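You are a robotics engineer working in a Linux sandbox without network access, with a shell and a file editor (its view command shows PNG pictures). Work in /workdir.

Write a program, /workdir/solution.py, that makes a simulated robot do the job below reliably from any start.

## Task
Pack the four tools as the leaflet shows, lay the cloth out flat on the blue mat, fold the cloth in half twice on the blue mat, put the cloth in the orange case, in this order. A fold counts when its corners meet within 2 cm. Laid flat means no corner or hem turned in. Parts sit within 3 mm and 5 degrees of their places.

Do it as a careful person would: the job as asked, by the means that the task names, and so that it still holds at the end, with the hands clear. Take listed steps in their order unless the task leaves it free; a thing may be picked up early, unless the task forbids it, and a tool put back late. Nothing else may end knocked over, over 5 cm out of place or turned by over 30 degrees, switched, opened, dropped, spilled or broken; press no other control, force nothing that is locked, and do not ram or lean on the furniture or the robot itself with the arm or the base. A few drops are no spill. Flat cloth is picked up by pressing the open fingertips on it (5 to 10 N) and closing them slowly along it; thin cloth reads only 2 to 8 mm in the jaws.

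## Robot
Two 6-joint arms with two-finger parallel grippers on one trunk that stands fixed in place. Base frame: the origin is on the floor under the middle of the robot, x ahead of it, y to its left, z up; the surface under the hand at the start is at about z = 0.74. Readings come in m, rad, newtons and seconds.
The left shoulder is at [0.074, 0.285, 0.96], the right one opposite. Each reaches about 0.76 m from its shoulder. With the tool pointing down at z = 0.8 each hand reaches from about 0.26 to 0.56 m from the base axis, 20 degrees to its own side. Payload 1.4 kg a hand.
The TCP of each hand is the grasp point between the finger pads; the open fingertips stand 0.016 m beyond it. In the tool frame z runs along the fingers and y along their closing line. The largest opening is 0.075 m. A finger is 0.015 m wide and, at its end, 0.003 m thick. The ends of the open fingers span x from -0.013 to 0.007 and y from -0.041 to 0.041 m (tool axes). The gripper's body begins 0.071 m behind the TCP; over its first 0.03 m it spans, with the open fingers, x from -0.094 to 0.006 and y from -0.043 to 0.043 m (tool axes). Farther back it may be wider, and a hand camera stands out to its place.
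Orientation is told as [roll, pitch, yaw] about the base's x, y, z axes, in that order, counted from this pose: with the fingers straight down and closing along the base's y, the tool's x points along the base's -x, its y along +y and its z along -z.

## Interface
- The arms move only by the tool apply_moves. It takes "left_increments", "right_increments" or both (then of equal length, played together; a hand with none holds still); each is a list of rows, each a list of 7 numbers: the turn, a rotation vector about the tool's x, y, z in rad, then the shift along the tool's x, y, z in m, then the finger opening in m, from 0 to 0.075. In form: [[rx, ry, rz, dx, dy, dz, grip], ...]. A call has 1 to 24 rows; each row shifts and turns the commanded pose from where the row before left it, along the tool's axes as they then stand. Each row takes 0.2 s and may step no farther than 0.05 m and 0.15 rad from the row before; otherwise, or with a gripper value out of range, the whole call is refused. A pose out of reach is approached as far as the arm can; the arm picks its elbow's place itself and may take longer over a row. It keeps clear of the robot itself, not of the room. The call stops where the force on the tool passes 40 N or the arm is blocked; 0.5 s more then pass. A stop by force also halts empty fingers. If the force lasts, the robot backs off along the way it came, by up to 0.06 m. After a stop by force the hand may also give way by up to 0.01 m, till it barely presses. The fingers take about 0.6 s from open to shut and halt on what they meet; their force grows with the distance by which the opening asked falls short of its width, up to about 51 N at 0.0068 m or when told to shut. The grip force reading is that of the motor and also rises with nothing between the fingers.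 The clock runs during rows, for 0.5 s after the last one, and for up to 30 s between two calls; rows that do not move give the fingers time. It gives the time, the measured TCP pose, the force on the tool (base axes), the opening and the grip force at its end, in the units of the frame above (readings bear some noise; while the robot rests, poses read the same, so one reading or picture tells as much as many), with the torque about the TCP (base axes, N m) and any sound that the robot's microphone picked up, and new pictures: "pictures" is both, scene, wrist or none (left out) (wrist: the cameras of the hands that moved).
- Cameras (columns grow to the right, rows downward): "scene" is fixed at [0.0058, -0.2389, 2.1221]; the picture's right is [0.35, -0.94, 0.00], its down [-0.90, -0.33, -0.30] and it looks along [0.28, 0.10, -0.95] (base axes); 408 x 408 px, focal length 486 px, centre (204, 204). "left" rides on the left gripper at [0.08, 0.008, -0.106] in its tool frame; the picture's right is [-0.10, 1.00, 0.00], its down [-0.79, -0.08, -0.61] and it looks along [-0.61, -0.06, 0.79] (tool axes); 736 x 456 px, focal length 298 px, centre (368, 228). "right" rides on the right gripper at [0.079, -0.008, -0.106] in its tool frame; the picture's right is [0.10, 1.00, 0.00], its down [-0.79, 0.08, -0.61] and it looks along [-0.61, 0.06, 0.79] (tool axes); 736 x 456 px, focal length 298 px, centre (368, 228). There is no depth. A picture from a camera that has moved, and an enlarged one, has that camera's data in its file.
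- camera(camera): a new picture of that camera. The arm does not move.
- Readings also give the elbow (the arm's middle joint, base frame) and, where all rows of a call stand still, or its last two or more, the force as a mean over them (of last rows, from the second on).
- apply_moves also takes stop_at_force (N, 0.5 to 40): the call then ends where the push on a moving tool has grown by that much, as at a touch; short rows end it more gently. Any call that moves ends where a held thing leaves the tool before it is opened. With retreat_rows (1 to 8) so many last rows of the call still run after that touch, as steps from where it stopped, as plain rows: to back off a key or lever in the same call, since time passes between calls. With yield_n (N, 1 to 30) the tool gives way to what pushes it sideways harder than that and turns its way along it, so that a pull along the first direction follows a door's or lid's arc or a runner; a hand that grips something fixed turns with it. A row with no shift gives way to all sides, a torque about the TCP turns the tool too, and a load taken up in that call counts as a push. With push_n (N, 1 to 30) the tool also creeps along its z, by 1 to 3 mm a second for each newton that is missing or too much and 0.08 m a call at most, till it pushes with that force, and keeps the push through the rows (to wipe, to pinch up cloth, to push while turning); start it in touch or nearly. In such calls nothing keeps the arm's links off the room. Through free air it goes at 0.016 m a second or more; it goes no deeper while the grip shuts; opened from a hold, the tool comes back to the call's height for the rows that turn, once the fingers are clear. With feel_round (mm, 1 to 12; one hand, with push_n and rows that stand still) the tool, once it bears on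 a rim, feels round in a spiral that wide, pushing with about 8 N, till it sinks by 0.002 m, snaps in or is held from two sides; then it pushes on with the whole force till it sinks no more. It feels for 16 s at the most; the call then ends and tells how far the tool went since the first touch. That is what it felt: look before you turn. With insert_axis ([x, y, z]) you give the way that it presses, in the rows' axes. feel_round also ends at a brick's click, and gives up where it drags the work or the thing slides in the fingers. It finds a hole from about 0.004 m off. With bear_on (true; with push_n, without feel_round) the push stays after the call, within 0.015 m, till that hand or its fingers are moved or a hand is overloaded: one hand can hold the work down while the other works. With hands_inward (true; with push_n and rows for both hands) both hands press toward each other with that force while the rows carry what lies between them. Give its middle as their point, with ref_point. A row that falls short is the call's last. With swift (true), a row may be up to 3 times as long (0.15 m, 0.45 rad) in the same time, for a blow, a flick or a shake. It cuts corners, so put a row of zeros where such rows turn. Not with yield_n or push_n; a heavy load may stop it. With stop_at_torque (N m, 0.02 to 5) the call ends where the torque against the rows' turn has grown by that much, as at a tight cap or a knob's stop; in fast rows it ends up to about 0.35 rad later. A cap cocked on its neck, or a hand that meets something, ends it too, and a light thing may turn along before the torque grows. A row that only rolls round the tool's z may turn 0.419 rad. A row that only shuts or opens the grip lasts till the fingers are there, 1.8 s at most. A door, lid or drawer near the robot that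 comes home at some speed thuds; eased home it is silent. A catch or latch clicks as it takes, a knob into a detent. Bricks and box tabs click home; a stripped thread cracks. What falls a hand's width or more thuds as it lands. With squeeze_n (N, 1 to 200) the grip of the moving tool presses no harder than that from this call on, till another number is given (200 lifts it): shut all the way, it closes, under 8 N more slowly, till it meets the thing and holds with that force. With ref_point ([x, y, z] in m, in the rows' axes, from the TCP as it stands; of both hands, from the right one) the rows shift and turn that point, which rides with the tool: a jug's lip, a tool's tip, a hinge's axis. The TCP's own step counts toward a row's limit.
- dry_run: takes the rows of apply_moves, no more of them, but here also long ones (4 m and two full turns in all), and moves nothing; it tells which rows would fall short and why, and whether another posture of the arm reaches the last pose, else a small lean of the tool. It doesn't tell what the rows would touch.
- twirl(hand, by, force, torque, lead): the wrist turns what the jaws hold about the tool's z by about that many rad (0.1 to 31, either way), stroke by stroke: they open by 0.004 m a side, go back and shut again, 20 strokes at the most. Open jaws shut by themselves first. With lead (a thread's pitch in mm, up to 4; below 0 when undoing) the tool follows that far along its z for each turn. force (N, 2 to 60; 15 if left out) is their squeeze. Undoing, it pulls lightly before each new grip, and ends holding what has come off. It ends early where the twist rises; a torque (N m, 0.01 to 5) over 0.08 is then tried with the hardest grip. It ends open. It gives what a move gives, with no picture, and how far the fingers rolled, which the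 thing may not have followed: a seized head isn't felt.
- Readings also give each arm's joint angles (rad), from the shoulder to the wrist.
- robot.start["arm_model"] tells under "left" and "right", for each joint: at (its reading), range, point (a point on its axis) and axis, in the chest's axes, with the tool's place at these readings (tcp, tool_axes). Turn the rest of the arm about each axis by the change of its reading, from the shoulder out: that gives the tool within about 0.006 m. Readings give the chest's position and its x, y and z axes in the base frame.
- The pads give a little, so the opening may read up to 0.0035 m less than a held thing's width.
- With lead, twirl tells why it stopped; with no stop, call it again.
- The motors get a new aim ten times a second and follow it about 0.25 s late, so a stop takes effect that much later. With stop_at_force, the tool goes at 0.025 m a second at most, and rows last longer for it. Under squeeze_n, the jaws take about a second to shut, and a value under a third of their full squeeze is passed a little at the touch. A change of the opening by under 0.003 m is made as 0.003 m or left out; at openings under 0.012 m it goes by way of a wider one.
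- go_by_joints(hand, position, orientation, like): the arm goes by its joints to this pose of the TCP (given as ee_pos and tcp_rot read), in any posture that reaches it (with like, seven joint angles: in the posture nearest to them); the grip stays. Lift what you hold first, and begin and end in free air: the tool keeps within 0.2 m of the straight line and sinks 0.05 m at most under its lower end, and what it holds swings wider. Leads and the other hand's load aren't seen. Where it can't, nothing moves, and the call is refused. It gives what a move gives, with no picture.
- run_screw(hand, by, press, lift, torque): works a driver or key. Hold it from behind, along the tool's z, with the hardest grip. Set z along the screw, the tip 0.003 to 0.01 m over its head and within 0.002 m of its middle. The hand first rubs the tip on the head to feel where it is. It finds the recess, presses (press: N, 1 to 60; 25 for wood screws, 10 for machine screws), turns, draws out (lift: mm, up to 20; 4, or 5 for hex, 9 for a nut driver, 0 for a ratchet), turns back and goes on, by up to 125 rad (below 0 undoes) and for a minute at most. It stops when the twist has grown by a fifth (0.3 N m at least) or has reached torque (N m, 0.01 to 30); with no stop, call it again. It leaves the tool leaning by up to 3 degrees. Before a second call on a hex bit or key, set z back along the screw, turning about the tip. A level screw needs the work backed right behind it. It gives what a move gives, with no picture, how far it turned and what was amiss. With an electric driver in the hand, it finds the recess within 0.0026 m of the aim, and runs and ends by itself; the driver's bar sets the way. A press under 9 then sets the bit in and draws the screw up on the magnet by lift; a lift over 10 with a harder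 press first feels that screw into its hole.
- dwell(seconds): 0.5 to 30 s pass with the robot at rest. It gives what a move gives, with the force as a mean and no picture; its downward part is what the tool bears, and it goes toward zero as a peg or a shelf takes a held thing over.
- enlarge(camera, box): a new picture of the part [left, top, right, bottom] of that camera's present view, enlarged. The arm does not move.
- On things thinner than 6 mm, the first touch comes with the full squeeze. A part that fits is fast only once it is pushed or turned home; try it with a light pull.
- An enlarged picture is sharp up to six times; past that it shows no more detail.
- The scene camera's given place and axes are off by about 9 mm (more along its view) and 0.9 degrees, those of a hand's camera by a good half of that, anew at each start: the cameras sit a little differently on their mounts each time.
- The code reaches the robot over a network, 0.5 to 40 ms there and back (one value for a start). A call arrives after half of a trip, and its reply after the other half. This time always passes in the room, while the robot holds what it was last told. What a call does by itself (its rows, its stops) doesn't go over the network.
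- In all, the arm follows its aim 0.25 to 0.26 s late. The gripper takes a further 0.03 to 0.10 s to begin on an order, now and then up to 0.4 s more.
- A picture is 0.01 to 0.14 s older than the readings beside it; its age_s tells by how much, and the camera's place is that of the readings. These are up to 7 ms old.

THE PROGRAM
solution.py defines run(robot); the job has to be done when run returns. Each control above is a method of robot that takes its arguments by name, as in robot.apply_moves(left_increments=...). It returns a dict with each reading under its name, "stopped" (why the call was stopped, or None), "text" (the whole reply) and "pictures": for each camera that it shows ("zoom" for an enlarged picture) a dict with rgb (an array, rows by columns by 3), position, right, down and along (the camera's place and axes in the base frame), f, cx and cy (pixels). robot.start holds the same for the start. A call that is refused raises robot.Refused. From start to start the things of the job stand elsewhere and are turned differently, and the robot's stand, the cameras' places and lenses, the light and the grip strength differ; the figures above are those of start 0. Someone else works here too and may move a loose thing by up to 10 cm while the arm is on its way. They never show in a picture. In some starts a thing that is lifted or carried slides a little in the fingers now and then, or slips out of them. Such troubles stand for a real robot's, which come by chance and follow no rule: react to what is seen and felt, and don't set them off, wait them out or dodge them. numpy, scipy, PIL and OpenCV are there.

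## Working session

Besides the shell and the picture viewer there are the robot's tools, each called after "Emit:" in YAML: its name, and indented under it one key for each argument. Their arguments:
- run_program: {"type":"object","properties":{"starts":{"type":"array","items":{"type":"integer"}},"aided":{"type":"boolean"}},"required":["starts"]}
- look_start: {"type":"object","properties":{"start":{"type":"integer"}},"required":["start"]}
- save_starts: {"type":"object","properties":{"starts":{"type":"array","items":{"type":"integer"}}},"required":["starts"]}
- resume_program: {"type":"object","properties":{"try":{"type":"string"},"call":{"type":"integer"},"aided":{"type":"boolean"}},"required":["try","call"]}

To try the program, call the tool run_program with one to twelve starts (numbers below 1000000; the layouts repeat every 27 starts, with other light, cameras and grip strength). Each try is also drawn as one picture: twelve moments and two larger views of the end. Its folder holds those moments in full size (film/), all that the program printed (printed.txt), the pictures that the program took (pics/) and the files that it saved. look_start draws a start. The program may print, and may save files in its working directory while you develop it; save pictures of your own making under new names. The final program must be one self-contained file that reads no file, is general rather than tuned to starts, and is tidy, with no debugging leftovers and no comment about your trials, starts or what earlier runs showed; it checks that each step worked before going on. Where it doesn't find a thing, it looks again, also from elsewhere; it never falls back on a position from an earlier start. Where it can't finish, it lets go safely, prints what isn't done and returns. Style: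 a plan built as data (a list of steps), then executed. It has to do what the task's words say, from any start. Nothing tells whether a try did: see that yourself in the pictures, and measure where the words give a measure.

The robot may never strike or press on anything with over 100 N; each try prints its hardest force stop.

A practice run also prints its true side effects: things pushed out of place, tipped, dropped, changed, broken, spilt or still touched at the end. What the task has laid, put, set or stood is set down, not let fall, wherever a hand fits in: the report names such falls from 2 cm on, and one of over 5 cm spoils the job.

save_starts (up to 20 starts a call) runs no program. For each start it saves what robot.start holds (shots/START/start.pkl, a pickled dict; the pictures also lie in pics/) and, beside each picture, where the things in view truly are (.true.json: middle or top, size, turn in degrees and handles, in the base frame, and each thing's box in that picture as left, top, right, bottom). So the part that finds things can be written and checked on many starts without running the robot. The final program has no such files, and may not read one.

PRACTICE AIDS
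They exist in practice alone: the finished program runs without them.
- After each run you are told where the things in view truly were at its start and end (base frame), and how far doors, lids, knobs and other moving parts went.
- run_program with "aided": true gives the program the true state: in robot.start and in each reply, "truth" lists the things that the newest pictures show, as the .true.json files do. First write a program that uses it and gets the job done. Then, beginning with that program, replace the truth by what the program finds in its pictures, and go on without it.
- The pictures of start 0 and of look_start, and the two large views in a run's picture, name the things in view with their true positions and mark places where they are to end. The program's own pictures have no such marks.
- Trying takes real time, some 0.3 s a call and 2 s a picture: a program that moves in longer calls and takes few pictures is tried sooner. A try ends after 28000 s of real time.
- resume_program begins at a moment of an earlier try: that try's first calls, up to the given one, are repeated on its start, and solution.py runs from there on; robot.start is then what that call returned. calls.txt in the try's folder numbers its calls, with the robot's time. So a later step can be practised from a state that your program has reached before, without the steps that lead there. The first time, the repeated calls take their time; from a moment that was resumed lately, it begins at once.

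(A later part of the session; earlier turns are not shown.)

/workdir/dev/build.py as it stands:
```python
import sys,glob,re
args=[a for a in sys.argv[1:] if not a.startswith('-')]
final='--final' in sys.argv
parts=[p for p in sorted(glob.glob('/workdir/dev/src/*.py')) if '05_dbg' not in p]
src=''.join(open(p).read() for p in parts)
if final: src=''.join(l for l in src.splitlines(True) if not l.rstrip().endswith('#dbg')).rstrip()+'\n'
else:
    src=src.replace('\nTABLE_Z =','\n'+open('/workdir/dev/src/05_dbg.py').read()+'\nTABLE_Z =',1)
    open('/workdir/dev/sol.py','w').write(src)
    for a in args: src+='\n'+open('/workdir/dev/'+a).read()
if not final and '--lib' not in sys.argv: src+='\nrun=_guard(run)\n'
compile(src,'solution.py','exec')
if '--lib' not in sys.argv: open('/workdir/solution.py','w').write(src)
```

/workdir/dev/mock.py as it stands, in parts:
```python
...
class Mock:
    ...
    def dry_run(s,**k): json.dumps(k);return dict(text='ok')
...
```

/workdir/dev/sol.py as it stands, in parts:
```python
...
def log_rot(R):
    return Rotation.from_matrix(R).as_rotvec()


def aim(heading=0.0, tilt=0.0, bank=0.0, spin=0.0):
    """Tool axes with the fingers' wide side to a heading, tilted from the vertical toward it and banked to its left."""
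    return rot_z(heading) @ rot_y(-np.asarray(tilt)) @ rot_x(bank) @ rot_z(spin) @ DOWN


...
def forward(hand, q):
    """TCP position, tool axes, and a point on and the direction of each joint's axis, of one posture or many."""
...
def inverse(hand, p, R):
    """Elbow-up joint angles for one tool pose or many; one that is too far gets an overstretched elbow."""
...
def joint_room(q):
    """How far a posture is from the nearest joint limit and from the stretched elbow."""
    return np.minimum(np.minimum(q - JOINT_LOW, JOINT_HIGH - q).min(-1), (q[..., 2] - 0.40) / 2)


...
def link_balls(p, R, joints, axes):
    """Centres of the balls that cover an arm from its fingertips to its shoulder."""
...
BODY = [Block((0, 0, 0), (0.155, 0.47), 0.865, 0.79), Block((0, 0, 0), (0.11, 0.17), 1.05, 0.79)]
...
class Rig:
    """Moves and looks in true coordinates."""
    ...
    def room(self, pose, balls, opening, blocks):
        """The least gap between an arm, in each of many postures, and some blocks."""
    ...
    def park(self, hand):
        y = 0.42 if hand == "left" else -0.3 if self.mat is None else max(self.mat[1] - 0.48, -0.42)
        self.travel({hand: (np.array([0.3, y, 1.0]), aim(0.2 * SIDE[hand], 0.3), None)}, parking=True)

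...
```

```bash
cd /workdir/dev; cat src/15_shapes.py src/30_arm.py src/80_plan.py; cat e30.py x0.py e24.py lim.py
```

```text
# ------------------------------------------------------------------ shapes

def box(xs, ys, zs):
    return np.array([[x, y, z] for x in xs for y in ys for z in zs], float)


# Cross-sections of a finger: z, least x, greatest x, thickness.
FINGER = ((0.016, -0.007, 0.007, 0.0035), (0.0, -0.013, 0.007, 0.006), (-0.02, -0.030, 0.007, 0.012),
          (-0.036, -0.055, 0.008, 0.019), (-0.048, -0.094, 0.008, 0.024), (-0.064, -0.094, 0.008, 0.028))
HAND_BODY = [box((-0.094, 0.004), (-0.045, 0.045), (-0.058, -0.075)),
             box((-0.090, 0.000), (-0.043, 0.043), (-0.075, -0.098)),
             box((-0.075, -0.013), (-0.031, 0.031), (-0.098, -0.200))]
HAND_CAMERA = [box((0.005, 0.070), (-0.014, 0.014), (-0.112, -0.130)),
               box((0.066, 0.104), (-0.029, 0.029), (-0.098, -0.138))]
HAND_BALLS = np.array([[0, 0, 0.004, 0.013], [-0.008, 0, -0.018, 0.018], [-0.02, 0, -0.042, 0.026],
                       [-0.048, 0, -0.05, 0.02], [-0.078, 0.02, -0.056, 0.016], [-0.078, -0.02, -0.056, 0.016],
                       [-0.044, 0, -0.125, 0.034], [-0.044, 0, -0.16, 0.038], [0.087, 0, -0.12, 0.024]]
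                      + [[x, 0, -0.122, 0.014] for x in (0, 0.028, 0.056)]
                      + [[x, y, -0.078, 0.024] for x in (-0.076, -0.045, -0.012) for y in (-0.024, 0.024)])
WRIST_BALLS = np.array([[-0.039, 0, 0, 0.046], [0, 0, 0, 0.038], [0, 0, 0.04, 0.035]]
                       + [[x, y, 0.07, 0.024] for x, y in ((0.016, 0), (-0.016, 0), (0, 0.016), (0, -0.016))])
BALL_RADII = np.r_[HAND_BALLS[:, 3], WRIST_BALLS[:, 3], [0.05] * 13]
HAND_CORNERS = np.vstack([box((-0.094, 0.008), (-0.05, 0.05), (-0.05,)), HAND_CAMERA[1]])
PLATFORM = box((-0.155, 0.155), (-0.47, 0.47), (0.79, 0.865))
LATTICE = np.array([np.einsum("i,j,k->ijk", [1 - a, a], [1 - b, b], [1 - c, c]).ravel()
                    for a, b, c in box(np.linspace(0, 1, 4), (0, 0.5, 1), (0, 0.5, 1))])


def finger_solids(opening):
    solids = []
    for side in (-1, 1):
        rings = [box((low, high), (side * opening / 2, side * (opening / 2 + thick)), (z,))
                 for z, low, high, thick in FINGER]
        solids += [np.stack(pair, 1).reshape(8, 3) for pair in zip(rings, rings[1:])]
    return solids


@functools.lru_cache(maxsize=None)
def hand_points(opening_mm):
    return np.vstack([LATTICE @ solid for solid in finger_solids(opening_mm / 1000) + HAND_BODY + HAND_CAMERA])


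def carried(points, p, R):
    """Points given in the tool frame, at one tool pose or at each of many."""
    return points @ R.swapaxes(-1, -2) + p[..., None, :]


def link_balls(p, R, joints, axes):
    """Centres of the balls that cover an arm from its fingertips to its shoulder."""
    _, upper, elbow, fore, wrist, _ = np.moveaxis(joints, -2, 0)
    down, side = (wrist - fore) / WRIST, axes[..., 3, :]
    return np.concatenate([carried(HAND_BALLS[:, :3], p, R),
                           carried(WRIST_BALLS[:, :3], wrist, np.stack([down, side, np.cross(down, side)], -1)),
                           np.linspace(fore, elbow, 8, axis=-2), np.linspace(elbow, upper, 6, axis=-2)[..., 1:, :]], -2)


def ball_gap(first, second, radii):
    """The least gap between two sets of balls, given the sums of their radii."""
    first, second = first.astype(np.float32), second.astype(np.float32)
    squares = (first ** 2).sum(-1)[..., None] + (second ** 2).sum(-1)[..., None, :] - 2 * first @ second.swapaxes(-1, -2)
    return (np.sqrt(np.abs(squares)) - np.float32(radii)).min((-1, -2))


class Block:
    """An upright obstacle: a box at pose (x, y, yaw), rounded by radius; its -x face may lean back."""

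    def __init__(self, pose, half, top, bottom=TABLE_Z, radius=0.0, lean=0.0):
        self.pose, self.half, self.top, self.bottom = np.array(pose, float), np.array(half, float), top, bottom
        self.radius, self.lean = radius, lean

    def distance(self, points):
        local = (points[..., :2] - self.pose[:2]) @ rot_z(self.pose[2])[:2, :2]
        z = points[..., 2]
        beyond = np.abs(local) - self.half
        if self.lean:
            face = (-self.half[0] - local[..., 0]) * np.cos(self.lean) + (z - self.bottom) * np.sin(self.lean)
            beyond[..., 0] = np.maximum(beyond[..., 0], face)
        flat = norm(np.maximum(beyond, 0)) + np.minimum(beyond.max(-1), 0) - self.radius
        rise = np.maximum(z - self.top, self.bottom - z)
        return np.hypot(np.maximum(flat, 0), np.maximum(rise, 0)) + np.minimum(np.maximum(flat, rise), 0)



BODY = [Block((0, 0, 0), (0.155, 0.47), 0.865, 0.79), Block((0, 0, 0), (0.11, 0.17), 1.05, 0.79)]

# ------------------------------------------------------------- calibration

OFFSET, SAG, BASE_SHIFT, BASE_TURN, MOUNT_SHIFT, MOUNT_TURN = (
    slice(0, 6), slice(6, 12), slice(12, 15), slice(15, 18), slice(18, 21), slice(21, 24))
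MODEL_MEAN = np.r_[np.zeros(6), np.radians([0, 0.05, 0.1, 0.22, 0.3, 0]), 0, 0, 0, 0, -0.017, 0, np.zeros(6)]
MODEL_SPREAD = np.r_[np.radians([1, 1, 1, 2.5, 2.5, 3]), np.radians([0.01, 0.05, 0.15, 0.2, 0.4, 0.05]),
                     0.025, 0.025, 0.008, 0.006, 0.006, 0.04, [0.006] * 3, [0.008] * 3]
VIEW_SPREAD = np.diag(np.r_[[0.0006] * 3, [0.002] * 3] ** 2)
STIFFNESS = np.array([80, 80, 80, 12, 12, 12.0])
PLAY_BY_TRAVEL = np.radians([-0.12, 0, 0, 0, -0.04, -0.05])
PLAY_BY_WEIGHT = np.radians([0, 0, 0, 0.12, 0.09, 0.1])


class Arm:
    """One arm: its readings, its command, and a model of where its hand and camera truly are."""

    def __init__(self, hand, start):
        self.hand = hand
        self.model = MODEL_MEAN.copy()
        self.spread = np.diag(MODEL_SPREAD ** 2)
        self.sightings = []
        self.load = None
        self.travel = np.zeros(6)
        self.q = None
        self.read(start)
        self.command, self.adrift = self.reading, False
        self.grip = min(self.opening, OPEN)
        camera = View(start["pictures"][hand])
        self.gain = camera.gain
        p, R = self.reading
        self.mount = R.T @ (camera.p - p), R.T @ camera.R

    def read(self, reply):
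        hand = self.hand
        self.reading = (np.array(reply[hand + "_ee_pos"], float),
                        Rotation.from_euler("xyz", reply[hand + "_tcp_rot"]).as_matrix() @ DOWN)
        self.angles = [float(angle) for angle in reply[hand + "_joint angles"]]
        q = inverse(hand, *self.reading)
        if joint_room(q) < -0.05:
            q = np.delete(self.angles, 2)
        if self.q is not None:
            self.travel = np.clip(self.travel + (q - self.q) / 0.003, -1, 1)
        self.q = q
        self.opening = reply[hand + "_opening"]
        self.force = np.array(reply.get(hand + "_mean force", reply[hand + "_contact_force"]), float)

    def slack(self, q, travel):
        torque = gravity_torque(self.hand, q)
        return (self.model[OFFSET] + self.model[SAG] * torque + PLAY_BY_TRAVEL * travel
                + PLAY_BY_WEIGHT * np.tanh(torque / 0.05))

    def true_pose(self, q, travel=0):
        p, R, points, axes = forward(self.hand, q + self.slack(q, travel))
        turn, base = exp_rot(self.model[BASE_TURN]), shoulder(self.hand)
        shift = base + self.model[BASE_SHIFT] - turn @ base
        return p @ turn.T + shift, turn @ R, points @ turn.T + shift, axes @ turn.T

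    @property
    def pose(self):
        return self.true_pose(self.q, self.travel)[:2]

    def joints_for(self, p, R):
        """The joint readings at which the hand truly has a pose."""
        turn, base = exp_rot(self.model[BASE_TURN]), shoulder(self.hand)
        q = inverse(self.hand, base + (p - base - self.model[BASE_SHIFT]) @ turn, turn.T @ R)
        return q - self.slack(q - self.model[OFFSET], 0)

    def strained(self, q, force):
        """The posture to command so that the soft arm, held up in the posture q, pushes with its fingertips."""
        p, R, points, axes = forward(self.hand, q)
        return q + np.cross(axes, (p + TIP * R[..., 2])[..., None, :] - points) @ force / STIFFNESS

    def pressing(self, p, R, newtons, sideways=(0.0, 0.0)):
        """The pose to command for a push; the robot takes a command too far beyond the hand for a blocked arm."""
        q = self.joints_for(p, R)
        strain = self.strained(q, at(sideways, -newtons)) - q
        give = norm(self.true_pose(q + strain)[0] - p)
        return self.true_pose(q + strain * 0.1 / max(give, 0.1))[:2]

    @property
    def holding(self):
        return self.grip == 0 and self.opening > 0.0006

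    @property
    def tip(self):
        p, R = self.pose
        return p + TIP * R[:, 2]

    @property
    def balls(self):
        return link_balls(*self.true_pose(self.q))

    def solids(self, with_camera):
        p, R = self.pose
        return [s @ R.T + p for s in finger_solids(self.opening) + HAND_BODY + HAND_CAMERA * with_camera]

    def lens(self):
        """The camera's place and axes in the tool frame."""
        return self.mount[0] + self.model[MOUNT_SHIFT], exp_rot(self.model[MOUNT_TURN]) @ self.mount[1]

    def camera(self, q, travel):
        """The camera's true pose and the slopes of that pose by the model's values."""
        p, R, points, axes = self.true_pose(q, travel)
        lens_p, lens_R = self.lens()
        eye = p + R @ lens_p
        slopes = np.zeros((6, len(self.model)))
        slopes[:, OFFSET] = np.hstack([np.cross(axes, eye - points), axes]).T
        slopes[:, SAG] = slopes[:, OFFSET] * gravity_torque(self.hand, q)
        slopes[:3, BASE_SHIFT] = np.eye(3)
        slopes[:, BASE_TURN] = np.hstack([np.cross(np.eye(3), eye - points[0]), np.eye(3)]).T
        slopes[:3, MOUNT_SHIFT] = slopes[3:, MOUNT_TURN] = R
        return eye, R @ lens_R, slopes

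    def learn(self, view, evidence):
        """Take in a view that was registered on the mat."""
        information, gradient = evidence
        soften = np.linalg.inv(np.eye(6) + information @ VIEW_SPREAD)
        self.sightings.append((self.q, self.travel, view.p, view.R, soften @ information, soften @ gradient))
        self.refit()

    def refit(self):
        for _ in range(3):
            normal = np.diag(MODEL_SPREAD ** -2.0)
            pull = normal @ (self.model - MODEL_MEAN)
            for q, travel, seen_p, seen_R, information, gradient in self.sightings:
                p, R, slopes = self.camera(q, travel)
                gap = np.r_[p - seen_p, log_rot(R @ seen_R.T)]
                normal += slopes.T @ information @ slopes
                pull += slopes.T @ (information @ gap + gradient)
            self.spread = np.linalg.inv(normal)
            self.model = self.model - self.spread @ pull




# ------------------------------------------------------------------ the plan

# If a step fails, the work goes on from so many steps back; it ends once that step has used up its tries.
Step = collections.namedtuple("Step", "name action back tries")
PLAN = [Step("get to know the mat and the arms", calibrate, 0, 3),
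        Step("find the leaflet", find_leaflet, 0, 3),
        Step("find the case", find_case, 0, 3),
        Step("find the tools", find_tools, 0, 3),
        *[Step("pack the " + tool.name, functools.partial(pack_tool, tool=tool), 0, 2) for tool in TOOLS],
        Step("lay the cloth out flat", spread_cloth, 0, 3),
        Step("fold the cloth once", fold_once, 1, 8),
        Step("fold the cloth again", fold_again, 2, 6),
        Step("put the cloth in the case", stow_cloth, 3, 4),
        Step("check the cloth in the case", check_case, 4, 3),
        Step("check the tools in the case", check_tools, 0, 2)]


def let_go(rig):
    """Set down what the hands hold of the cloth; if they cannot get to the mat, open them where they are."""
    try:
        put_cloth_down(rig)
    except Trouble:
        for hand, arm in rig.arms.items():
            rig.set_grip(hand, max(arm.grip, WIDE), rest=1)


def run(robot):
    rig, index, failures = Rig(robot), 0, collections.Counter()
    rig, index = DBG.begin(rig, robot)  #dbg
    while index < len(PLAN):
        step = PLAN[index]
        try:
            step.action(rig)
            index += 1
        except Exception as trouble:
            DBG.log("TROUBLE", repr(trouble), where(trouble)); DBG.cloth("failed")  #dbg
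            print("Could not %s: %s." % (step.name, trouble))
            let_go(rig)
            failures[step.name] += 1
            if failures[step.name] == step.tries:
                print("Not done: %s." % "; ".join(step.name for step in PLAN[index:]))
                return
            index -= step.back
    print("All done.")
def run(robot):
    rig,extra=find_state(robot);resync(rig)
    truth_things(rig) if 0 else None
    rig.sheet=watch_mat(rig);DBG.cloth("flat0");DBG.cloth("once")
    try: fold_again(rig)
    except Trouble as t: DBG.log("TROUBLE",t,where(t));print(t);DBG.cloth("failed")
import glob as _glob
def cached(rig,robot):
    for f in sorted(_glob.glob('/workdir/runs/*/calib*.pkl'))[::-1]+_glob.glob('/workdir/runs/011_start*/state0028.pkl'):
        st=_thaw(_pickle.load(open(f,'rb')))
        if np.allclose(st['scene']['position'],robot.start['pictures']['scene']['position']):
            for h,a in rig.arms.items():
                for k in('model','spread','sightings'): setattr(a,k,st['arms'][h][k])
            rig.mat=st['rig']['mat'];DBG.truth.update({**st['truth'],**DBG.truth});return True
def find_state(robot):
    best=None
    for f in sorted(_glob.glob('/workdir/runs/*/state*.pkl'))[::-1][:600]:
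        st=_pickle.load(open(f,'rb'))
        d=sum(norm(st['arms'][h]['reading'][0]-robot.start[h+'_ee_pos']) for h in SIDE)+abs(st.get('t',robot.start['time_s'])-robot.start['time_s'])*0.002
        if d<0.003 and (best is None or d<best[0]): best=d,f
    print(best[1][-32:]);return DBG.resume(robot,best[1])
def resync(rig):
    for h,a in rig.arms.items():
        p,R=a.reading;r=rig.robot.go_by_joints(hand=h,position=[float(x) for x in p],orientation=[float(x) for x in Rotation.from_matrix(R@DOWN).as_euler('xyz')]);a.command=(p,R);a.read(r)
def blocks(rig):
    _blocks(rig);rig.blocks={k:b if type(b) is list else [b] for k,b in rig.blocks.items()}
def _blocks(rig):
    rig.blocks.pop('case',None);T=DBG.truth;l=T['case leaflet'];rig.blocks['leaflet']=Block([*l['centre'][:2],np.radians(l['yaw']+90)],(0.0965,0.21),1.005,lean=0.4)
    c=np.array(T['service case']['centre'][:2])
    for k,(d,h) in enumerate((((0,.104),(.143,.002)),((0,-.104),(.143,.002)),((-.141,0),(.002,.106)),((.104,0),(.039,.106)))): rig.blocks['case%d'%k]=Block([*(c+d),0],h,0.776)
    rig.blocks['packed']=Block([c[0]+0.102,c[1],0],(0.026,0.095),0.85)
    rig.blocks['tray']=Block([rig.mat[0]+0.02,rig.mat[1]+0.585,0],(0.085,0.065),0.77)
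    rig.blocks.pop('tools',None)
    for n,r,t in(('screen spray',0.018,0.847),('module puller',0.03,0.805),('dusting brush',0.021,0.83),('pocket torch',0.014,0.825)):
        if n in T: rig.blocks[n]=Block([*T[n]['centre'][:2],0],(0,0),t,radius=r)
VIEWS=[[0.41, 0.04, 0.9, 0.27, 0.5, -0.08],[0.35, 0.15, 0.9, 1.16, 0.52, 0.67],[0.36, 0.34, 0.89, -0.09, -0.21, 0.6],[0.3, 0.19, 0.95, 1.44, -0.1, 0.42],[0.5, 0.26, 0.95, 0.73, 0.24, 0.95],[0.39, 0.3, 0.9, 1.43, 0.63, -0.62]]
def park0(rig,h): rig.park(h)
def calibrate0(rig,robot,hands=('right','left')):
    rig.mat=m=find_mat([View(robot.start['pictures'][c]) for c in('scene','left','right')])
    if DBG.truth: rig.mat=m=np.r_[DBG.truth['blue mat']['top'][:2],0]
    for h in SIDE: rig.look(h)
    park0(rig,'left')
    for h in hands:
        s=SIDE[h]
        for c in VIEWS:
            rig.travel({h:([c[0]+0.5*(m[0]-0.41),m[1]*0.8+s*c[1],c[2]],aim(-s*c[3],c[4],0,-s*c[5]),None)},rest=1)
            rig.look(h)
        if h!=hands[-1]: park0(rig,h)
    DBG.dump('calib',dict(arms={h:vars(a) for h,a in rig.arms.items()},rig=dict(mat=rig.mat),truth=DBG.truth,scene=dict(position=DBG.scene['position'])))
def truth_things(rig):
    T=DBG.truth;fence(rig);rig.blocks.pop('unseen');d=rig.mat[:2]-T['blue mat']['top'][:2]
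    if 'case leaflet' in T:
        l=T['case leaflet'];rig.blocks[LEAFLET.name]=[Block((*(l['centre'][:2]+d),np.radians(l['yaw']+90)),LEAFLET_HALF,LEAFLET_TOP,radius=0.006,lean=LEAFLET_LEAN)]
    rig.packed={t.name for t in TOOLS};note_case(rig,standing(rig.mat[:2]+[-0.072,-0.335],0))
    for t in TOOLS:
        if t.name in T: rig.blocks['loose '+t.name]=t.blocks(standing(T[t.name]['centre'][:2]+d,np.radians(T[t.name]['yaw']+90*(t.name!='dusting brush'))))
def _begin(rig,robot):
    if type(robot).__name__!='Mock' and cached(rig,robot): fence(rig);rig.park('left')
    else: calibrate(rig);DBG.dump('calib',dict(arms={h:vars(a) for h,a in rig.arms.items()},rig=dict(mat=rig.mat),truth=DBG.truth,scene=dict(position=DBG.scene['position'])))
    truth_things(rig)
    return rig,8
DBG.begin=_begin
import sys as _sys
class _Time(BaseException): pass
_w0=watch_mat
def watch_mat(rig):
    if DBG.t>LIMIT and _sys._getframe(1).f_code.co_name=='spread_cloth': raise _Time('time')
    return _w0(rig)
LIMIT=850
```

```bash
cd /workdir/dev; cat src/40_rig.py; sed -n 95,192p src/10_geometry.py
```

```text
# ------------------------------------------------------------------ motion

FINGERTIP_WINDOW = [245, 120, 491, 272]


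class Rig:
    """Moves and looks in true coordinates."""

    def __init__(self, robot):
        self.robot = robot
        self.arms = {hand: Arm(hand, robot.start) for hand in SIDE}
        self.mat = None
        self.poses, self.blocks, self.packed, self.sheet = {}, {}, set(), None
        self.jammed = self.bumped = False
        DBG.start(self)  #dbg

    def call(self, control, **arguments):
        try:
            return getattr(self.robot, control)(**arguments)
        except self.robot.Refused as refusal:
            raise Trouble("the robot refused a call (%s)" % refusal)

    def take_in(self, reply):
        for arm in self.arms.values():
            arm.read(reply)

    def play(self, tracks, **options):
        """One call of rows that lead through tracks; tell whether all of them ran."""
        ways = {hand: [(*self.arms[hand].command, self.arms[hand].grip)] + track for hand, track in tracks.items()}
        rows = {hand + "_increments": [np.r_[log_rot(R0.T @ R), R0.T @ (p - p0), np.clip(grip, 0, OPEN)].round(7).tolist()
                                       for (p0, R0, _), (p, R, grip) in zip(way, way[1:])] for hand, way in ways.items()}
        reply = self.call("apply_moves", pictures="none", **rows, **options)
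        self.take_in(reply)
        shortfalls = {key.split()[0]: str(note) for key, note in reply.items() if "out of reach" in key}
        notes = " ".join([reply["stopped"] or "", *shortfalls.values()])
        last = min(map(int, re.findall(r"row (\d+)", notes)), default=24)
        for hand, way in ways.items():
            arm = self.arms[hand]
            (p0, R0, _), (p, R, arm.grip) = way[:max(last, 1) + 1][-2:]
            short = re.search(r"short by ([\d.]+) m", shortfalls.get(hand, ""))
            share = min(float(short[1]) / (norm(p - p0) + 1e-9), 1) if short else 0
            arm.command = arm.reading if reply["stopped"] else (p + share * (p0 - p), R @ exp_rot(share * log_rot(R.T @ R0)))
            arm.adrift |= bool(notes.strip())
        self.jammed, self.bumped = "other arm" in notes, "outside" in notes or "force" in notes
        return not notes.strip()

    def follow(self, tracks, rest=0, **options):
        """Follow lists of (reading position, reading axes, opening), one list a hand; tell whether all of it ran."""
        tracks = {hand: track + track[-1:] * rest for hand, track in tracks.items()}
        return all(self.play({hand: track[first:first + 24] for hand, track in tracks.items()}, **options)
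                   for first in range(0, len(next(iter(tracks.values()))), 24))

    def recover(self):
        """After a call that was cut short, in free air: part jammed arms, and tell the robot where its aim is taken to be."""
        if self.jammed:
            self.follow({hand: [(arm.command[0] + [0.0, 0.02 * SIDE[hand], 0.008], arm.command[1], arm.grip)]
                         for hand, arm in self.arms.items()})
        for hand, arm in self.arms.items():
            if arm.adrift:
                p, R = arm.command
                with contextlib.suppress(Trouble):
                    self.take_in(self.call("go_by_joints", hand=hand, position=p.tolist(), like=arm.angles,
                                           orientation=Rotation.from_matrix(R @ DOWN).as_euler("xyz").tolist()))
                    arm.adrift = False

    def trace(self, stops, step=0.035, rows=1, **options):
        """Take hands straight from stop to stop; each maps a hand to its true (position, axes, opening or None)."""
        tracks = {hand: [] for hand in stops[0]}
        last = {hand: (*self.arms[hand].command, self.arms[hand].grip) for hand in tracks}
        for stop in stops:
            ways, count = {}, rows
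            for hand, (p, R, grip) in stop.items():
                before, q = last[hand], self.arms[hand].joints_for(np.asarray(p, float), R)
                if joint_room(q) < -0.02:
                    raise Trouble("a pose is out of the %s arm's reach" % hand)
                last[hand] = (*forward(hand, q)[:2], before[2] if grip is None else grip)
                shift, turn = last[hand][0] - before[0], log_rot(before[1].T @ last[hand][1])
                ways[hand] = before, shift, turn, last[hand][2] - before[2]
                count = max(count, int(np.ceil(max(norm(shift) / step, norm(turn) / 0.14))))
            for hand, ((p, R, grip), shift, turn, widening) in ways.items():
                tracks[hand] += [(p + u * shift, R @ exp_rot(u * turn), grip + u * widening)
                                 for u in np.linspace(0, 1, count + 1)[1:]]
        return self.follow(tracks, **options)

    def go(self, hand, p, R, grip=None, **options):
        return self.trace([{hand: (p, R, grip)}], **options)

    def set_grip(self, hand, grip, rows=1, **options):
        arm = self.arms[hand]
        return self.follow({hand: [(*arm.command, width) for width in np.linspace(arm.grip, grip, rows + 1)[1:]]},
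                           **options)

    def nudge(self, hand, shift, rows):
        """Shift a hand's command, which keeps the offset at which the soft arm follows it."""
        arm = self.arms[hand]
        return self.follow({hand: [(arm.command[0] + share * shift, arm.command[1], arm.grip)
                                   for share in np.linspace(0, 1, rows + 1)[1:]]}, rest=1)

    def settle(self, poses, within=0.0008, tries=4):
        """Correct the commands till the hands truly rest at their poses."""
        for _ in range(tries):
            tracks = {}
            for hand, (p, R) in poses.items():
                arm = self.arms[hand]
                shift, turn = p - arm.pose[0], log_rot(R @ arm.pose[1].T)
                DBG.log("settle", hand, np.round(shift * 1000, 1), np.round(np.degrees(turn), 1))  #dbg
                if norm(shift) > within or norm(turn) > 20 * within:
                    share = min(0.9, 0.03 / (norm(shift) + 1e-9), 0.1 / (norm(turn) + 1e-9))
                    tracks[hand] = [(arm.command[0] + share * shift, exp_rot(share * turn) @ arm.command[1], arm.grip)]
            if not tracks:
                break
            self.follow(tracks)

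    def look(self, hand, learn=True, closely=False):
        """A picture from a hand's camera, or of the fingertips closely; placed by the arm's model and by the mat."""
        arm = self.arms[hand]
        if closely:
            picture = self.call("enlarge", camera=hand, box=FINGERTIP_WINDOW)["pictures"]["zoom"]
        else:
            picture = self.call("camera", camera=hand)["pictures"][hand]
        view = View(picture, arm.gain)
        view.p, view.R, slopes = arm.camera(arm.q, arm.travel)
        other = self.arms[OTHER[hand]]
        links = [centre + box(*[(-radius, radius)] * 3) * 0.8 for centre, radius in zip(other.balls, BALL_RADII)]
        solids = arm.solids(False) + other.solids(True) + links[len(HAND_BALLS):] + [PLATFORM]
        view.blocked = grown(view.shadow(solids), view.f / 45)
        if learn and not closely and self.mat is not None:
            before = view.p, view.R  #dbg
            evidence = register(view, self.mat, slopes @ arm.spread @ slopes.T + 2 * VIEW_SPREAD)
            DBG.log("register", hand, evidence is not None, np.round((view.p - before[0]) * 1000, 1), np.round(np.degrees(log_rot(view.R @ before[1].T)), 2))  #dbg
            if evidence:
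                arm.learn(view, evidence)
        DBG.view(hand, view, picture)  #dbg
        return view

    def room(self, pose, balls, opening, blocks):
        """The least gap between an arm, in each of many postures, and some blocks."""
        p, R, count, gap = pose[0], pose[1], len(HAND_BALLS), np.ones(len(balls))
        for block in blocks:
            gaps = block.distance(balls[:, :-3]) - BALL_RADII[:-3]
            of_hand = gaps[:, :count].min(1)
            near = of_hand < 0.025 + opening / 2
            of_hand[near] = block.distance(carried(hand_points(round(opening * 1000)), p[near], R[near])).min(1)
            gap = np.min([gap, of_hand, gaps[:, count:].min(1)], 0)
        return gap

    def gaps(self, postures, opening, skip=(), commands=None):
        """For many postures of one arm or both: each arm's room, and the gap between the arms.

        The robot keeps clear of itself where it reckons its commanded postures to be, so those gaps count too.
        """
        found, balls, count = [], {}, len(HAND_BALLS)
        blocks = BODY + [block for name, some in self.blocks.items() if name not in skip for block in some]
        for hand, arm in self.arms.items():
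            pose = arm.true_pose(np.reshape(postures.get(hand, arm.q), (-1, 6)))
            reckoned = forward(hand, np.reshape((commands or postures).get(hand, arm.q), (-1, 6)))
            true, told = balls[hand] = np.array([link_balls(*pose), link_balls(*reckoned)])
            if hand in postures:
                own = np.concatenate([told[:, -6:], reckoned[2][:, :1], reckoned[2][:, :1] - 0.08 * UP], 1)
                found.append(np.min([ball_gap(told[:, :count], own, BALL_RADII[:count, None] + 0.045),
                                     carried(HAND_CORNERS, *pose[:2])[..., 2].min(1) - MAT_Z + 0.008,
                                     self.room(pose, true, opening, blocks), self.room(reckoned, told, opening, BODY)], 0))
                if arm.load is not None and not skip:
                    load = carried(arm.load, *pose[:2])
                    found.append(np.min([block.distance(load) for block in blocks] + [load[..., 2] - TABLE_Z - 0.018], (0, 2)))
        if not set(skip) & set(SIDE):
            found.append(ball_gap(*balls.values(), BALL_RADII[:, None] + BALL_RADII).min(0))
        return np.stack(found, -1).reshape(next(iter(postures.values())).shape[:-1] + (-1,))

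    def lack(self, postures, opening, skip=(), gap=0.018, slack=0.07, commands=None):
        """How much postures lack room or reach: zero if they have plenty, one if they have none to spare."""
        reach = np.stack([joint_room(q) for q in (commands or postures).values()], -1)
        gaps = self.gaps(postures, opening, skip, commands)
        return norm(np.maximum(1 - np.concatenate([gaps / gap, reach / slack], -1), 0))

    def posed(self, wishes, last=None, opening=0.0, **options):
        """Poses for {hand: (fingertips, attitude)} that have room, with attitudes near these and the last ones.

        Gives the poses by hand, and how much they lack room.
        """
        tips, wanted = (np.array(values, float) for values in zip(*wishes.values()))
        last = np.array([attitude((last[hand] if last else self.arms[hand].pose)[1]) for hand in wishes])
        outward = bearing(tips - [shoulder(hand) for hand in wishes])
        last[:, 0] = outward + wrap(last[:, 0] - outward)
        wanted[:, 0] = np.clip(last[:, 0] + wrap(wanted[:, 0] - last[:, 0]), outward - 1.95, outward + 1.95)

        def poses(angles):
            axes = aim(*parts(angles))
            return {hand: (tips[k] - TIP * axes[..., k, :, 2], axes[..., k, :, :]) for k, hand in enumerate(wishes)}

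        def lack(angles):
            return self.lack({hand: self.arms[hand].joints_for(*pose) for hand, pose in poses(angles).items()},
                             opening, **options)

        def cost(angles):
            return ((angles - wanted) ** 2 + 0.5 * (angles - last) ** 2).sum((1, 2)) + 6 * lack(angles) ** 2

        best = minimise(cost, np.linspace(wanted, last, 4), 0.3)
        return poses(best), lack(best)

    def carry(self, stops, grip=None, skip=(), **options):
        """Take hands through stops of {hand: (fingertips, attitude)}, leaning and turning them where room needs it."""
        goals, poses = [], None
        for stop in stops:
            poses, lack = self.posed(stop, poses, max(grip or 0, *(self.arms[hand].grip for hand in stop)), skip=skip)
            if lack > 0.7: DBG.log("tight", round(lack, 2), {h: (np.round(g[0], 3).tolist(), np.round(np.degrees(attitude(g[1]))).tolist(), round(joint_room(self.arms[h].joints_for(*g)), 2)) for h, g in poses.items()}, np.round(self.gaps({h: self.arms[h].joints_for(*g) for h, g in poses.items()}, 0), 3))  #dbg
            if lack > 1.5:
                raise Trouble("the arms have no room for a move")
            goals.append({hand: (*pose, grip) for hand, pose in poses.items()})
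        for _ in range(3):
            if self.trace(goals, **options):
                return
            self.recover()
            away = [sum(norm(p - self.arms[hand].pose[0]) for hand, (p, _, _) in goal.items()) for goal in goals]
            goals = goals[min(int(np.argmin(away)) + 1, len(goals) - 1):]
        raise Trouble("the arms were stopped on their way")

    def shift(self, hands, *steps, **options):
        """Move fingertips to offsets from where they are, keeping the hands' attitudes where there is room."""
        now = {hand: (self.arms[hand].tip, attitude(self.arms[hand].pose[1])) for hand in hands}
        self.carry([{hand: (tip + step, angles) for hand, (tip, angles) in now.items()} for step in steps], **options)

    def viewpoint(self, hand, points, distances, upright=1.0, away_from=(), lowest=0.84, count=4000):
        """A tool pose from which the hand's camera sees points well, from other directions than the given eyes."""
        arm = self.arms[hand]
        points = np.asarray(points, float)
        middle = points.mean(0)
        lens_p, lens_R = arm.lens()
        draw = np.random.default_rng(len(away_from)).uniform
        heading = bearing(middle - shoulder(hand)) + draw(-1.0, 1.0, count)
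        angles = np.c_[heading, -draw(-0.5, 1.2, count), draw(-1.3, 1.3, count) * draw(0, 1, count)]
        axes = Rotation.from_euler("ZYZ", angles).as_matrix() @ DOWN
        camera = View({"rgb": np.zeros((456, 736, 3)), "f": 297.6, "cx": 368, "cy": 228, "position": lens_p,
                       **dict(zip(("right", "down", "along"), lens_R.T))}, 1.0)
        camera.blocked = grown(camera.shadow(finger_solids(arm.grip) + HAND_BODY), 12)
        spot = lens_p + unit(camera.sight(draw((200, 30), (536, 260), (count, 2))) @ lens_R.T) * draw(
            *distances, (count, 1))
        tcp = middle - np.einsum("nij,nj->ni", axes, spot)
        eyes = tcp + axes @ lens_p
        pixels = camera.pixels(np.einsum("nji,nmj->nmi", axes, points - tcp[:, None]))
        seen = camera.free(pixels) & ((pixels > 12) & (pixels < camera.size - 12)).all(-1)
        rays = unit(points - eyes[:, None])
        ledge = (PLATFORM[-1, 2] - eyes[:, None, 2]) / np.minimum(rays[..., 2], -1e-3)
        seen &= (eyes[:, None, 0] + ledge * rays[..., 0] > PLATFORM[-1, 0] + 0.01) | (points[:, 2] > PLATFORM[-1, 2])
        for centre, radius in zip(self.arms[OTHER[hand]].balls, BALL_RADII):
            depth = np.einsum("nmi,ni->nm", rays, centre - eyes)
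            seen &= (norm(centre - eyes)[:, None] ** 2 - depth ** 2 > radius ** 2) | (depth < 0)
        score = (4 * seen.mean(1) + 2 * upright * -rays[..., 2].mean(1) - 0.5 * norm(eyes - middle) / distances[1]
                 - 0.3 * norm(tcp - arm.pose[0]) - 0.1 * np.abs(angles[:, 2]))
        for eye in away_from:
            score += 2 * np.minimum(norm(unit(eyes - middle) - unit(eye - middle)), 0.5)
        postures = arm.joints_for(tcp, axes)
        order = [i for i in np.argsort(-score) if tcp[i, 2] > lowest and eyes[i, 0] > 0.2 and joint_room(postures[i]) > 0.05]
        for first in range(0, len(order), 100):
            some = np.array(order[first:first + 100])
            for i in some[self.gaps({hand: postures[some]}, arm.grip).min(1) > 0.03]:
                DBG.log("viewpoint", hand, np.round(tcp[i], 2), np.round(angles[i], 2), seen[i].mean())  #dbg
                return tcp[i], axes[i]
        raise Trouble("no place to look from")

    def route(self, goals, opening):
        """Postures, by step and hand, that lead through free air to the goals' poses; None if no way is found."""
        arms = [self.arms[hand] for hand in goals]
        start = np.array([inverse(arm.hand, *arm.command) for arm in arms])
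        end = np.array([arm.joints_for(np.asarray(p, float), R) for arm, (p, R, _) in zip(arms, goals.values())])

        def way(detours, count):
            bends = np.maximum(1 - 3 * np.abs(np.linspace(0, 1, count)[:, None] - [1 / 3, 2 / 3]), 0)
            return np.linspace(start, end, count) + np.einsum("ck,...khj->...chj", bends, detours)

        def spare(postures):
            """How far each step is from having too little room, which may be less near a tight start or end."""
            by_hand = dict(zip(goals, np.moveaxis(postures, -2, 0)))
            heights = [self.arms[hand].true_pose(q)[0][..., 2:] - MAT_Z - 0.035 for hand, q in by_hand.items()]
            gaps = np.concatenate([self.gaps(by_hand, opening), joint_room(postures) / 2, *heights], -1)
            run = 0.04 * np.cumsum(np.abs(np.diff(postures, axis=-3, prepend=postures[..., :1, :, :])).max((-1, -2)), -1)
            need = np.minimum(gaps[..., :1, :] + run[..., None], gaps[..., -1:, :] + (run[..., -1:] - run)[..., None])
            return (gaps - np.minimum(need, 0.025) + 0.004).min(-1), gaps.min(-1)

        def cost(detours):
            postures = way(detours, 22)
            length = norm(np.diff(postures, axis=1) * [1.5, 1.5, 1.5, 1, 1, 0.7]).max(-1).sum(-1)
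            return length + 60 * np.maximum(-spare(postures)[0], 0).sum(-1)

        best = np.zeros((2,) + start.shape)
        if spare(way(best, 40))[0].min() < 0:
            lifts = np.array([[inverse(arm.hand, forward(arm.hand, q)[0] + 0.03 * UP, forward(arm.hand, q)[1]) - q
                               for arm, q in zip(arms, postures)] for postures in (start, end)]).clip(-0.2, 0.2)
            waits = np.array([start - end, end - start]) / 3
            seeds = [high * lifts + waits * np.reshape(wait, (2, 1, 1)) for high in (0, 1.5, 3, 5)
                     for wait in itertools.product((0, 1), repeat=2)]
            for spread in (0.15, 0.5):
                best = minimise(cost, seeds + [best], spread, rounds=4, count=40)
                if spare(way(best, 40))[0].min() > -0.006:
                    break
        postures = way(best, 121)
        margin, gaps = spare(postures)
        DBG.log("travel", list(goals), round(np.abs(best).max(), 2), round(margin.min(), 3), round(gaps.min(), 3))  #dbg
        return postures if margin.min() > -0.012 and gaps.min() > min(0.003, gaps[[0, -1]].min() - 0.006) else None

    def travel(self, goals, rest=0, parking=False):
        """Take hands through free air to their true (position, axes, opening or None), keeping clear of things."""
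        grips = {hand: self.arms[hand].grip if grip is None else grip for hand, (_, _, grip) in goals.items()}
        for attempt in range(3):
            self.recover()
            postures = self.route(goals, max(*grips.values(), *(self.arms[hand].grip for hand in goals)))
            if postures is None:
                idle = [hand for hand in SIDE if not self.arms[hand].holding and (len(goals) == 2 or hand not in goals)]
                if attempt >= len(idle) or parking:
                    break
                self.park(idle[attempt])
                continue
            poses = [forward(hand, postures[:, k])[:2] for k, hand in enumerate(goals)]
            picked = [0]
            for i in range(1, len(postures)):
                if i + 1 == len(postures) or any(
                        norm(p[i + 1] - p[picked[-1]]) > 0.046 or norm(log_rot(R[picked[-1]].T @ R[i + 1])) > 0.145
                        for p, R in poses):
                    picked.append(i)
            if self.follow({hand: [(p[i], R[i], grips[hand]) for i in picked[1:]] for hand, (p, R) in zip(goals, poses)},
                           rest=rest):
                return
            if self.bumped and not self.jammed:
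                break
        raise Trouble("no clear way for the %s arm" % " and ".join(goals))

    def park(self, hand):
        y = 0.42 if hand == "left" else -0.3 if self.mat is None else max(self.mat[1] - 0.48, -0.42)
        self.travel({hand: (np.array([0.3, y, 1.0]), aim(0.2 * SIDE[hand], 0.3), None)}, parking=True)

    def survey(self, hand, points, distances, **options):
        self.travel({hand: (*self.viewpoint(hand, points, distances, **options), None)}, rest=1)
        return self.look(hand)


def along(angle):
    return np.stack([np.cos(angle), np.sin(angle)], -1)


def left_of(v):
    return np.stack([-v[..., 1], v[..., 0]], -1)


def wrap(angle, period=2 * np.pi):
    return (angle + period / 2) % period - period / 2


def place(pose, points):
    """Points of a thing that stands at pose = (x, y, yaw), in the base frame."""
    points = np.asarray(points, float)
    n = points.shape[-1]
    return points @ rot_z(pose[2])[:n, :n].T + np.array([pose[0], pose[1], 0.0])[:n]


def rectangle(half):
    return np.array([[-1, -1], [1, -1], [1, 1], [-1, 1]]) * np.asarray(half)


def minimise(cost, seeds, spread, rounds=5, count=100):
    """Search at random around the best so far; cost rates many candidates at once. Gives the best one."""
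    draw = np.random.default_rng(0).standard_normal
    tried = np.array(seeds, float)
    for shrink in np.geomspace(1, 0.12, rounds):
        best = tried[np.argsort(cost(tried))[:4]]
        around = best[np.arange(count) % len(best)]
        tried = np.concatenate([best, around + shrink * np.asarray(spread) * draw(around.shape)])
    return tried[np.argmin(cost(tried))]


# -------------------------------------------------------------- kinematics

JOINT_LOW = np.array([-2.583, -1.536, 0.035, -1.536, 0.035, -2.059])
JOINT_HIGH = np.array([3.019, 2.059, 3.054, 1.536, 3.107, 2.059])
UPPER_ARM, FOREARM, WRIST = 0.264, np.array([0.245, 0.0, 0.06]), 0.074
WRIST_TO_TCP = np.array([0.044, 0.0, 0.1663])


def shoulder(hand):
    return np.array([0.06, 0.3 * SIDE[hand], 0.96])


def forward(hand, q):
    """TCP position, tool axes, and a point on and the direction of each joint's axis, of one posture or many."""
    s, q = SIDE[hand], parts(q)
    R = rot_z(-s * q[0])
    points, axes = [np.broadcast_to(shoulder(hand), R.shape[:-1])], [-s * R[..., 2]]
    for link, turn in (([0.02, 0, 0], q[1]), ([0, 0, UPPER_ARM], q[2] - np.pi / 2), (FOREARM, q[3] - np.pi / 2)):
        points.append(points[-1] + R @ link)
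        axes.append(R[..., 1])
        R = R @ rot_y(turn)
    points += [points[-1] - WRIST * R[..., 2]] * 2
    axes.append(s * R[..., 0])
    R = R @ rot_x(s * (q[4] - np.pi / 2))
    axes.append(s * R[..., 2])
    R = R @ rot_z(s * q[5]) @ DOWN
    return points[-1] + R @ WRIST_TO_TCP, R, np.stack(points, -2), np.stack(axes, -2)


def inverse(hand, p, R):
    """Elbow-up joint angles for one tool pose or many; one that is too far gets an overstretched elbow."""
    s = SIDE[hand]
    w = p - R @ WRIST_TO_TCP - shoulder(hand)
    heading = bearing(w)
    M = rot_z(-heading) @ R @ DOWN
    pitch = np.arctan2(M[..., 0, 2], M[..., 2, 2])
    x = norm(w[..., :2]) - 0.02 + WRIST * np.sin(pitch)
    z = w[..., 2] + WRIST * np.cos(pitch)
    fore = norm(FOREARM)
    wanted = (x * x + z * z - UPPER_ARM ** 2 - fore ** 2) / (2 * UPPER_ARM * fore)
    c = np.clip(wanted, -1, 1)
    bend = np.arccos(c)
    lift = np.arctan2(x, z) - np.arctan2(fore * np.sin(bend), UPPER_ARM + fore * c)
    elbow = bend + np.arctan2(FOREARM[2], FOREARM[0]) + c - wanted
    return np.stack([-s * heading, lift, elbow, pitch + np.pi - lift - elbow,
                     np.pi / 2 - s * np.arcsin(np.clip(M[..., 1, 2], -1, 1)),
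                     s * np.arctan2(M[..., 1, 0], M[..., 1, 1])], -1)


def joint_room(q):
    """How far a posture is from the nearest joint limit and from the stretched elbow."""
    return np.minimum(np.minimum(q - JOINT_LOW, JOINT_HIGH - q).min(-1), (q[..., 2] - 0.40) / 2)


def gravity_torque(hand, q):
    p, R, points, axes = forward(hand, q)
    base, upper, elbow, fore, wrist, _ = np.moveaxis(points, -2, 0)
    centres = np.stack([base, (upper + elbow) / 2, (elbow + fore) / 2, wrist, wrist + 0.03 * R[..., 2],
                        p + R @ [-0.035, 0, -0.1]], -2)
    borne = np.triu(np.ones((6, 6))) * -9.81 * np.array([0, 1.2, 1.0, 0.45, 0.4, 0.7])
    lever = borne @ centres - points * borne.sum(1)[:, None]
    return lever[..., 1] * axes[..., 0] - lever[..., 0] * axes[..., 1]
```

```bash
cd /workdir; cat runs/050_start3/printed.txt | head -30; cat runs/050_start3/calls.txt | tail -5 | cut -c1-400
```

```text
0.33
  0.0
  (0.25, 9, 0.69, 'every row is in reach')
  (-0.1, 2, 0.42, 'oulder); short by 0.037 m and 0.175 rad; another posture of the arm reaches the last pose)')
  (-0.3, 11, 0.16, 'oulder); short by 0.099 m and 0.471 rad; another posture of the arm reaches the last pose)')
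0.3
  0.02
  (0.25, 1, 0.7, 'every row is in reach')
  (-0.1, -8, 0.44, 'houlder); short by 0.036 m and 0.14 rad; another posture of the arm reaches the last pose)')
  (-0.3, 1, 0.18, 'oulder); short by 0.099 m and 0.419 rad; another posture of the arm reaches the last pose)')
0.28
  0.05
  (0.25, -9, 0.67, 'every row is in reach')
  (-0.1, -15, 0.38, 'oulder); short by 0.049 m and 0.175 rad; another posture of the arm reaches the last pose)')
  (-0.3, -5, 0.07, 'oulder); short by 0.121 m and 0.454 rad; another posture of the arm reaches the last pose)')
0.26
  0.08
  (0.25, -21, 0.62, 'every row is in reach')
  (-0.1, -22, 0.31, 'oulder); short by 0.065 m and 0.209 rad; another posture of the arm reaches the last pose)')
  (-0.3, -13, -0.17, 'from here; it does with the tool turned by [0.244, 0.035, -0.052] rad about the base axes)')
0.33
  0.08
  (0.25, -13, 0.5, 'every row is in reach')
  (-0.1, 2, -0.01, 'oulder); short by 0.104 m and 0.349 rad; another posture of the arm reaches the last pose)')
  (-0.3, 3, -0.47, 'e from here; it does with the tool turned by [0.209, -0.157, 0.0] rad about the base axes)')
0.25
  0.12
  (0.25, -36, 0.52, 'every row is in reach')
  (-0.1, -24, 0.09, 'oulder); short by 0.099 m and 0.279 rad; another posture of the arm reaches the last pose)')
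  (-0.3, -21, -0.41, 'from here; it does with the tool turned by [0.244, 0.035, -0.052] rad about the base axes)')
15 2.4 s dry_run
16 2.5 s dry_run
17 2.5 s dry_run
18 2.5 s dry_run
19 2.5 s dry_run
```

```bash
cd /workdir/dev; cat > e31.py <<'E'
def run(robot):
    rig=Rig(robot);rig.park('left');a=rig.arms['right']
    for x,y in ((0.33,0.0),(0.30,0.02),(0.28,0.05)):
        o=[]
        for t in (0.1,-0.1,-0.2):
            R=aim(0.96,t);p=np.array([x,y,0.76]);p0,R0=a.command;p1=p+[0.05,-0.1,0.08];R1=aim(0.96,0.3)
            rows=[np.r_[log_rot(R0.T@R1),R0.T@(p1-p0),0.044].tolist(),np.r_[log_rot(R1.T@R),R1.T@(p-p1),0.044].tolist()]
            r=robot.dry_run(right_increments=rows);q=inverse('right',p,R);rk=forward('right',q[None])
            o.append((t,int(rig.room(rk,link_balls(*rk),0.044,BODY)[0]*1000),round(joint_room(q),2),r['text'][-260:].replace('\n',' ')))
        print(x,y,*o,sep='\n  ')
E
python build.py x0.py e31.py
```

```text
(no output)
```

Emit:
run_program:
  starts: [3]
  aided: true

```text
start 3: the program ran to its end; ended at 2 s after 10 calls; force stops 0; side effects: none; picture: runs/051_start3/film.png
truly, at the start (base frame, m): screen spray middle [0.679, -0.375, 0.793], turned 37.0 degrees; module puller middle [0.414, -0.425, 0.772], turned -51.0 degrees; dusting brush middle [0.527, -0.386, 0.785], turned 127.0 degrees; pocket torch middle [0.65, -0.131, 0.782], turned -123.0 degrees; cloth middle [0.403, 0.462, 0.76], its own corners [[0.29, 0.493, 0.741], [0.358, 0.43, 0.741], [0.481, 0.432, 0.741], [0.425, 0.594, 0.751]], 25% lying open; blue mat top [0.36, 0.11, 0.742], turned -90.0 degrees; orange case top [0.288, -0.225, 0.744], turned -90.0 degrees; service case middle [0.325, -0.225, 0.758], turned -90.0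 degrees; brush holder middle [0.52, -0.195, 0.749], turned -90.0 degrees
truly, at the end (base frame, m): screen spray middle [0.679, -0.375, 0.793], turned 37.0 degrees; module puller middle [0.414, -0.425, 0.772], turned -51.0 degrees; dusting brush middle [0.527, -0.386, 0.785], turned 127.0 degrees; pocket torch middle [0.65, -0.131, 0.782], turned -123.0 degrees; cloth middle [0.403, 0.462, 0.76], its own corners [[0.29, 0.493, 0.741], [0.358, 0.43, 0.741], [0.481, 0.432, 0.741], [0.425, 0.594, 0.751]], 25% lying open; blue mat top [0.36, 0.11, 0.742], turned -90.0 degrees; orange case top [0.288, -0.225, 0.744], turned -90.0 degrees; service case middle [0.325, -0.225, 0.758], turned -90.0 degrees; brush holder middle [0.52, -0.195, 0.749], turned -90.0 degrees; scrap tray middle [0.38, 0.695, 0.755], turned -90.0 degrees
0.33
  0.0
  (0.1, 2, 0.59, 'every row is in reach')
  (-0.1, 2, 0.42, 'every row is in reach')
  (-0.2, 6, 0.32, 'every row is in reach')
0.3
  0.02
  (0.1, -7, 0.6, 'every row is in reach')
  (-0.1, -8, 0.44, 'every row is in reach')
  (-0.2, -3, 0.34, 'every row is in reach')
0.28
  0.05
  (0.1, -18, 0.56, 'every row is in reach')
  (-0.1, -15, 0.38, 'every row is in reach')
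  (-0.2, -10, 0.27, 'every row is in reach')
```

```bash
cd /workdir; ls runs/051_start3/ runs/051_start3/film; python -c "
from PIL import Image
im=Image.open('runs/051_start3/film.png');print(im.size)"
```

```text
runs/051_start3/:
calls.txt
dbg.txt
film
film.png
pics
printed.txt
solution.py

runs/051_start3/film:
00_0s.png
01_0s.png
02_0s.png
03_0s.png
04_0s.png
05_0s.png
06_2s.png
07_2s.png
08_2s.png
09_2s.png
10_2s.png
11_2s.png
(1280, 1000)
```

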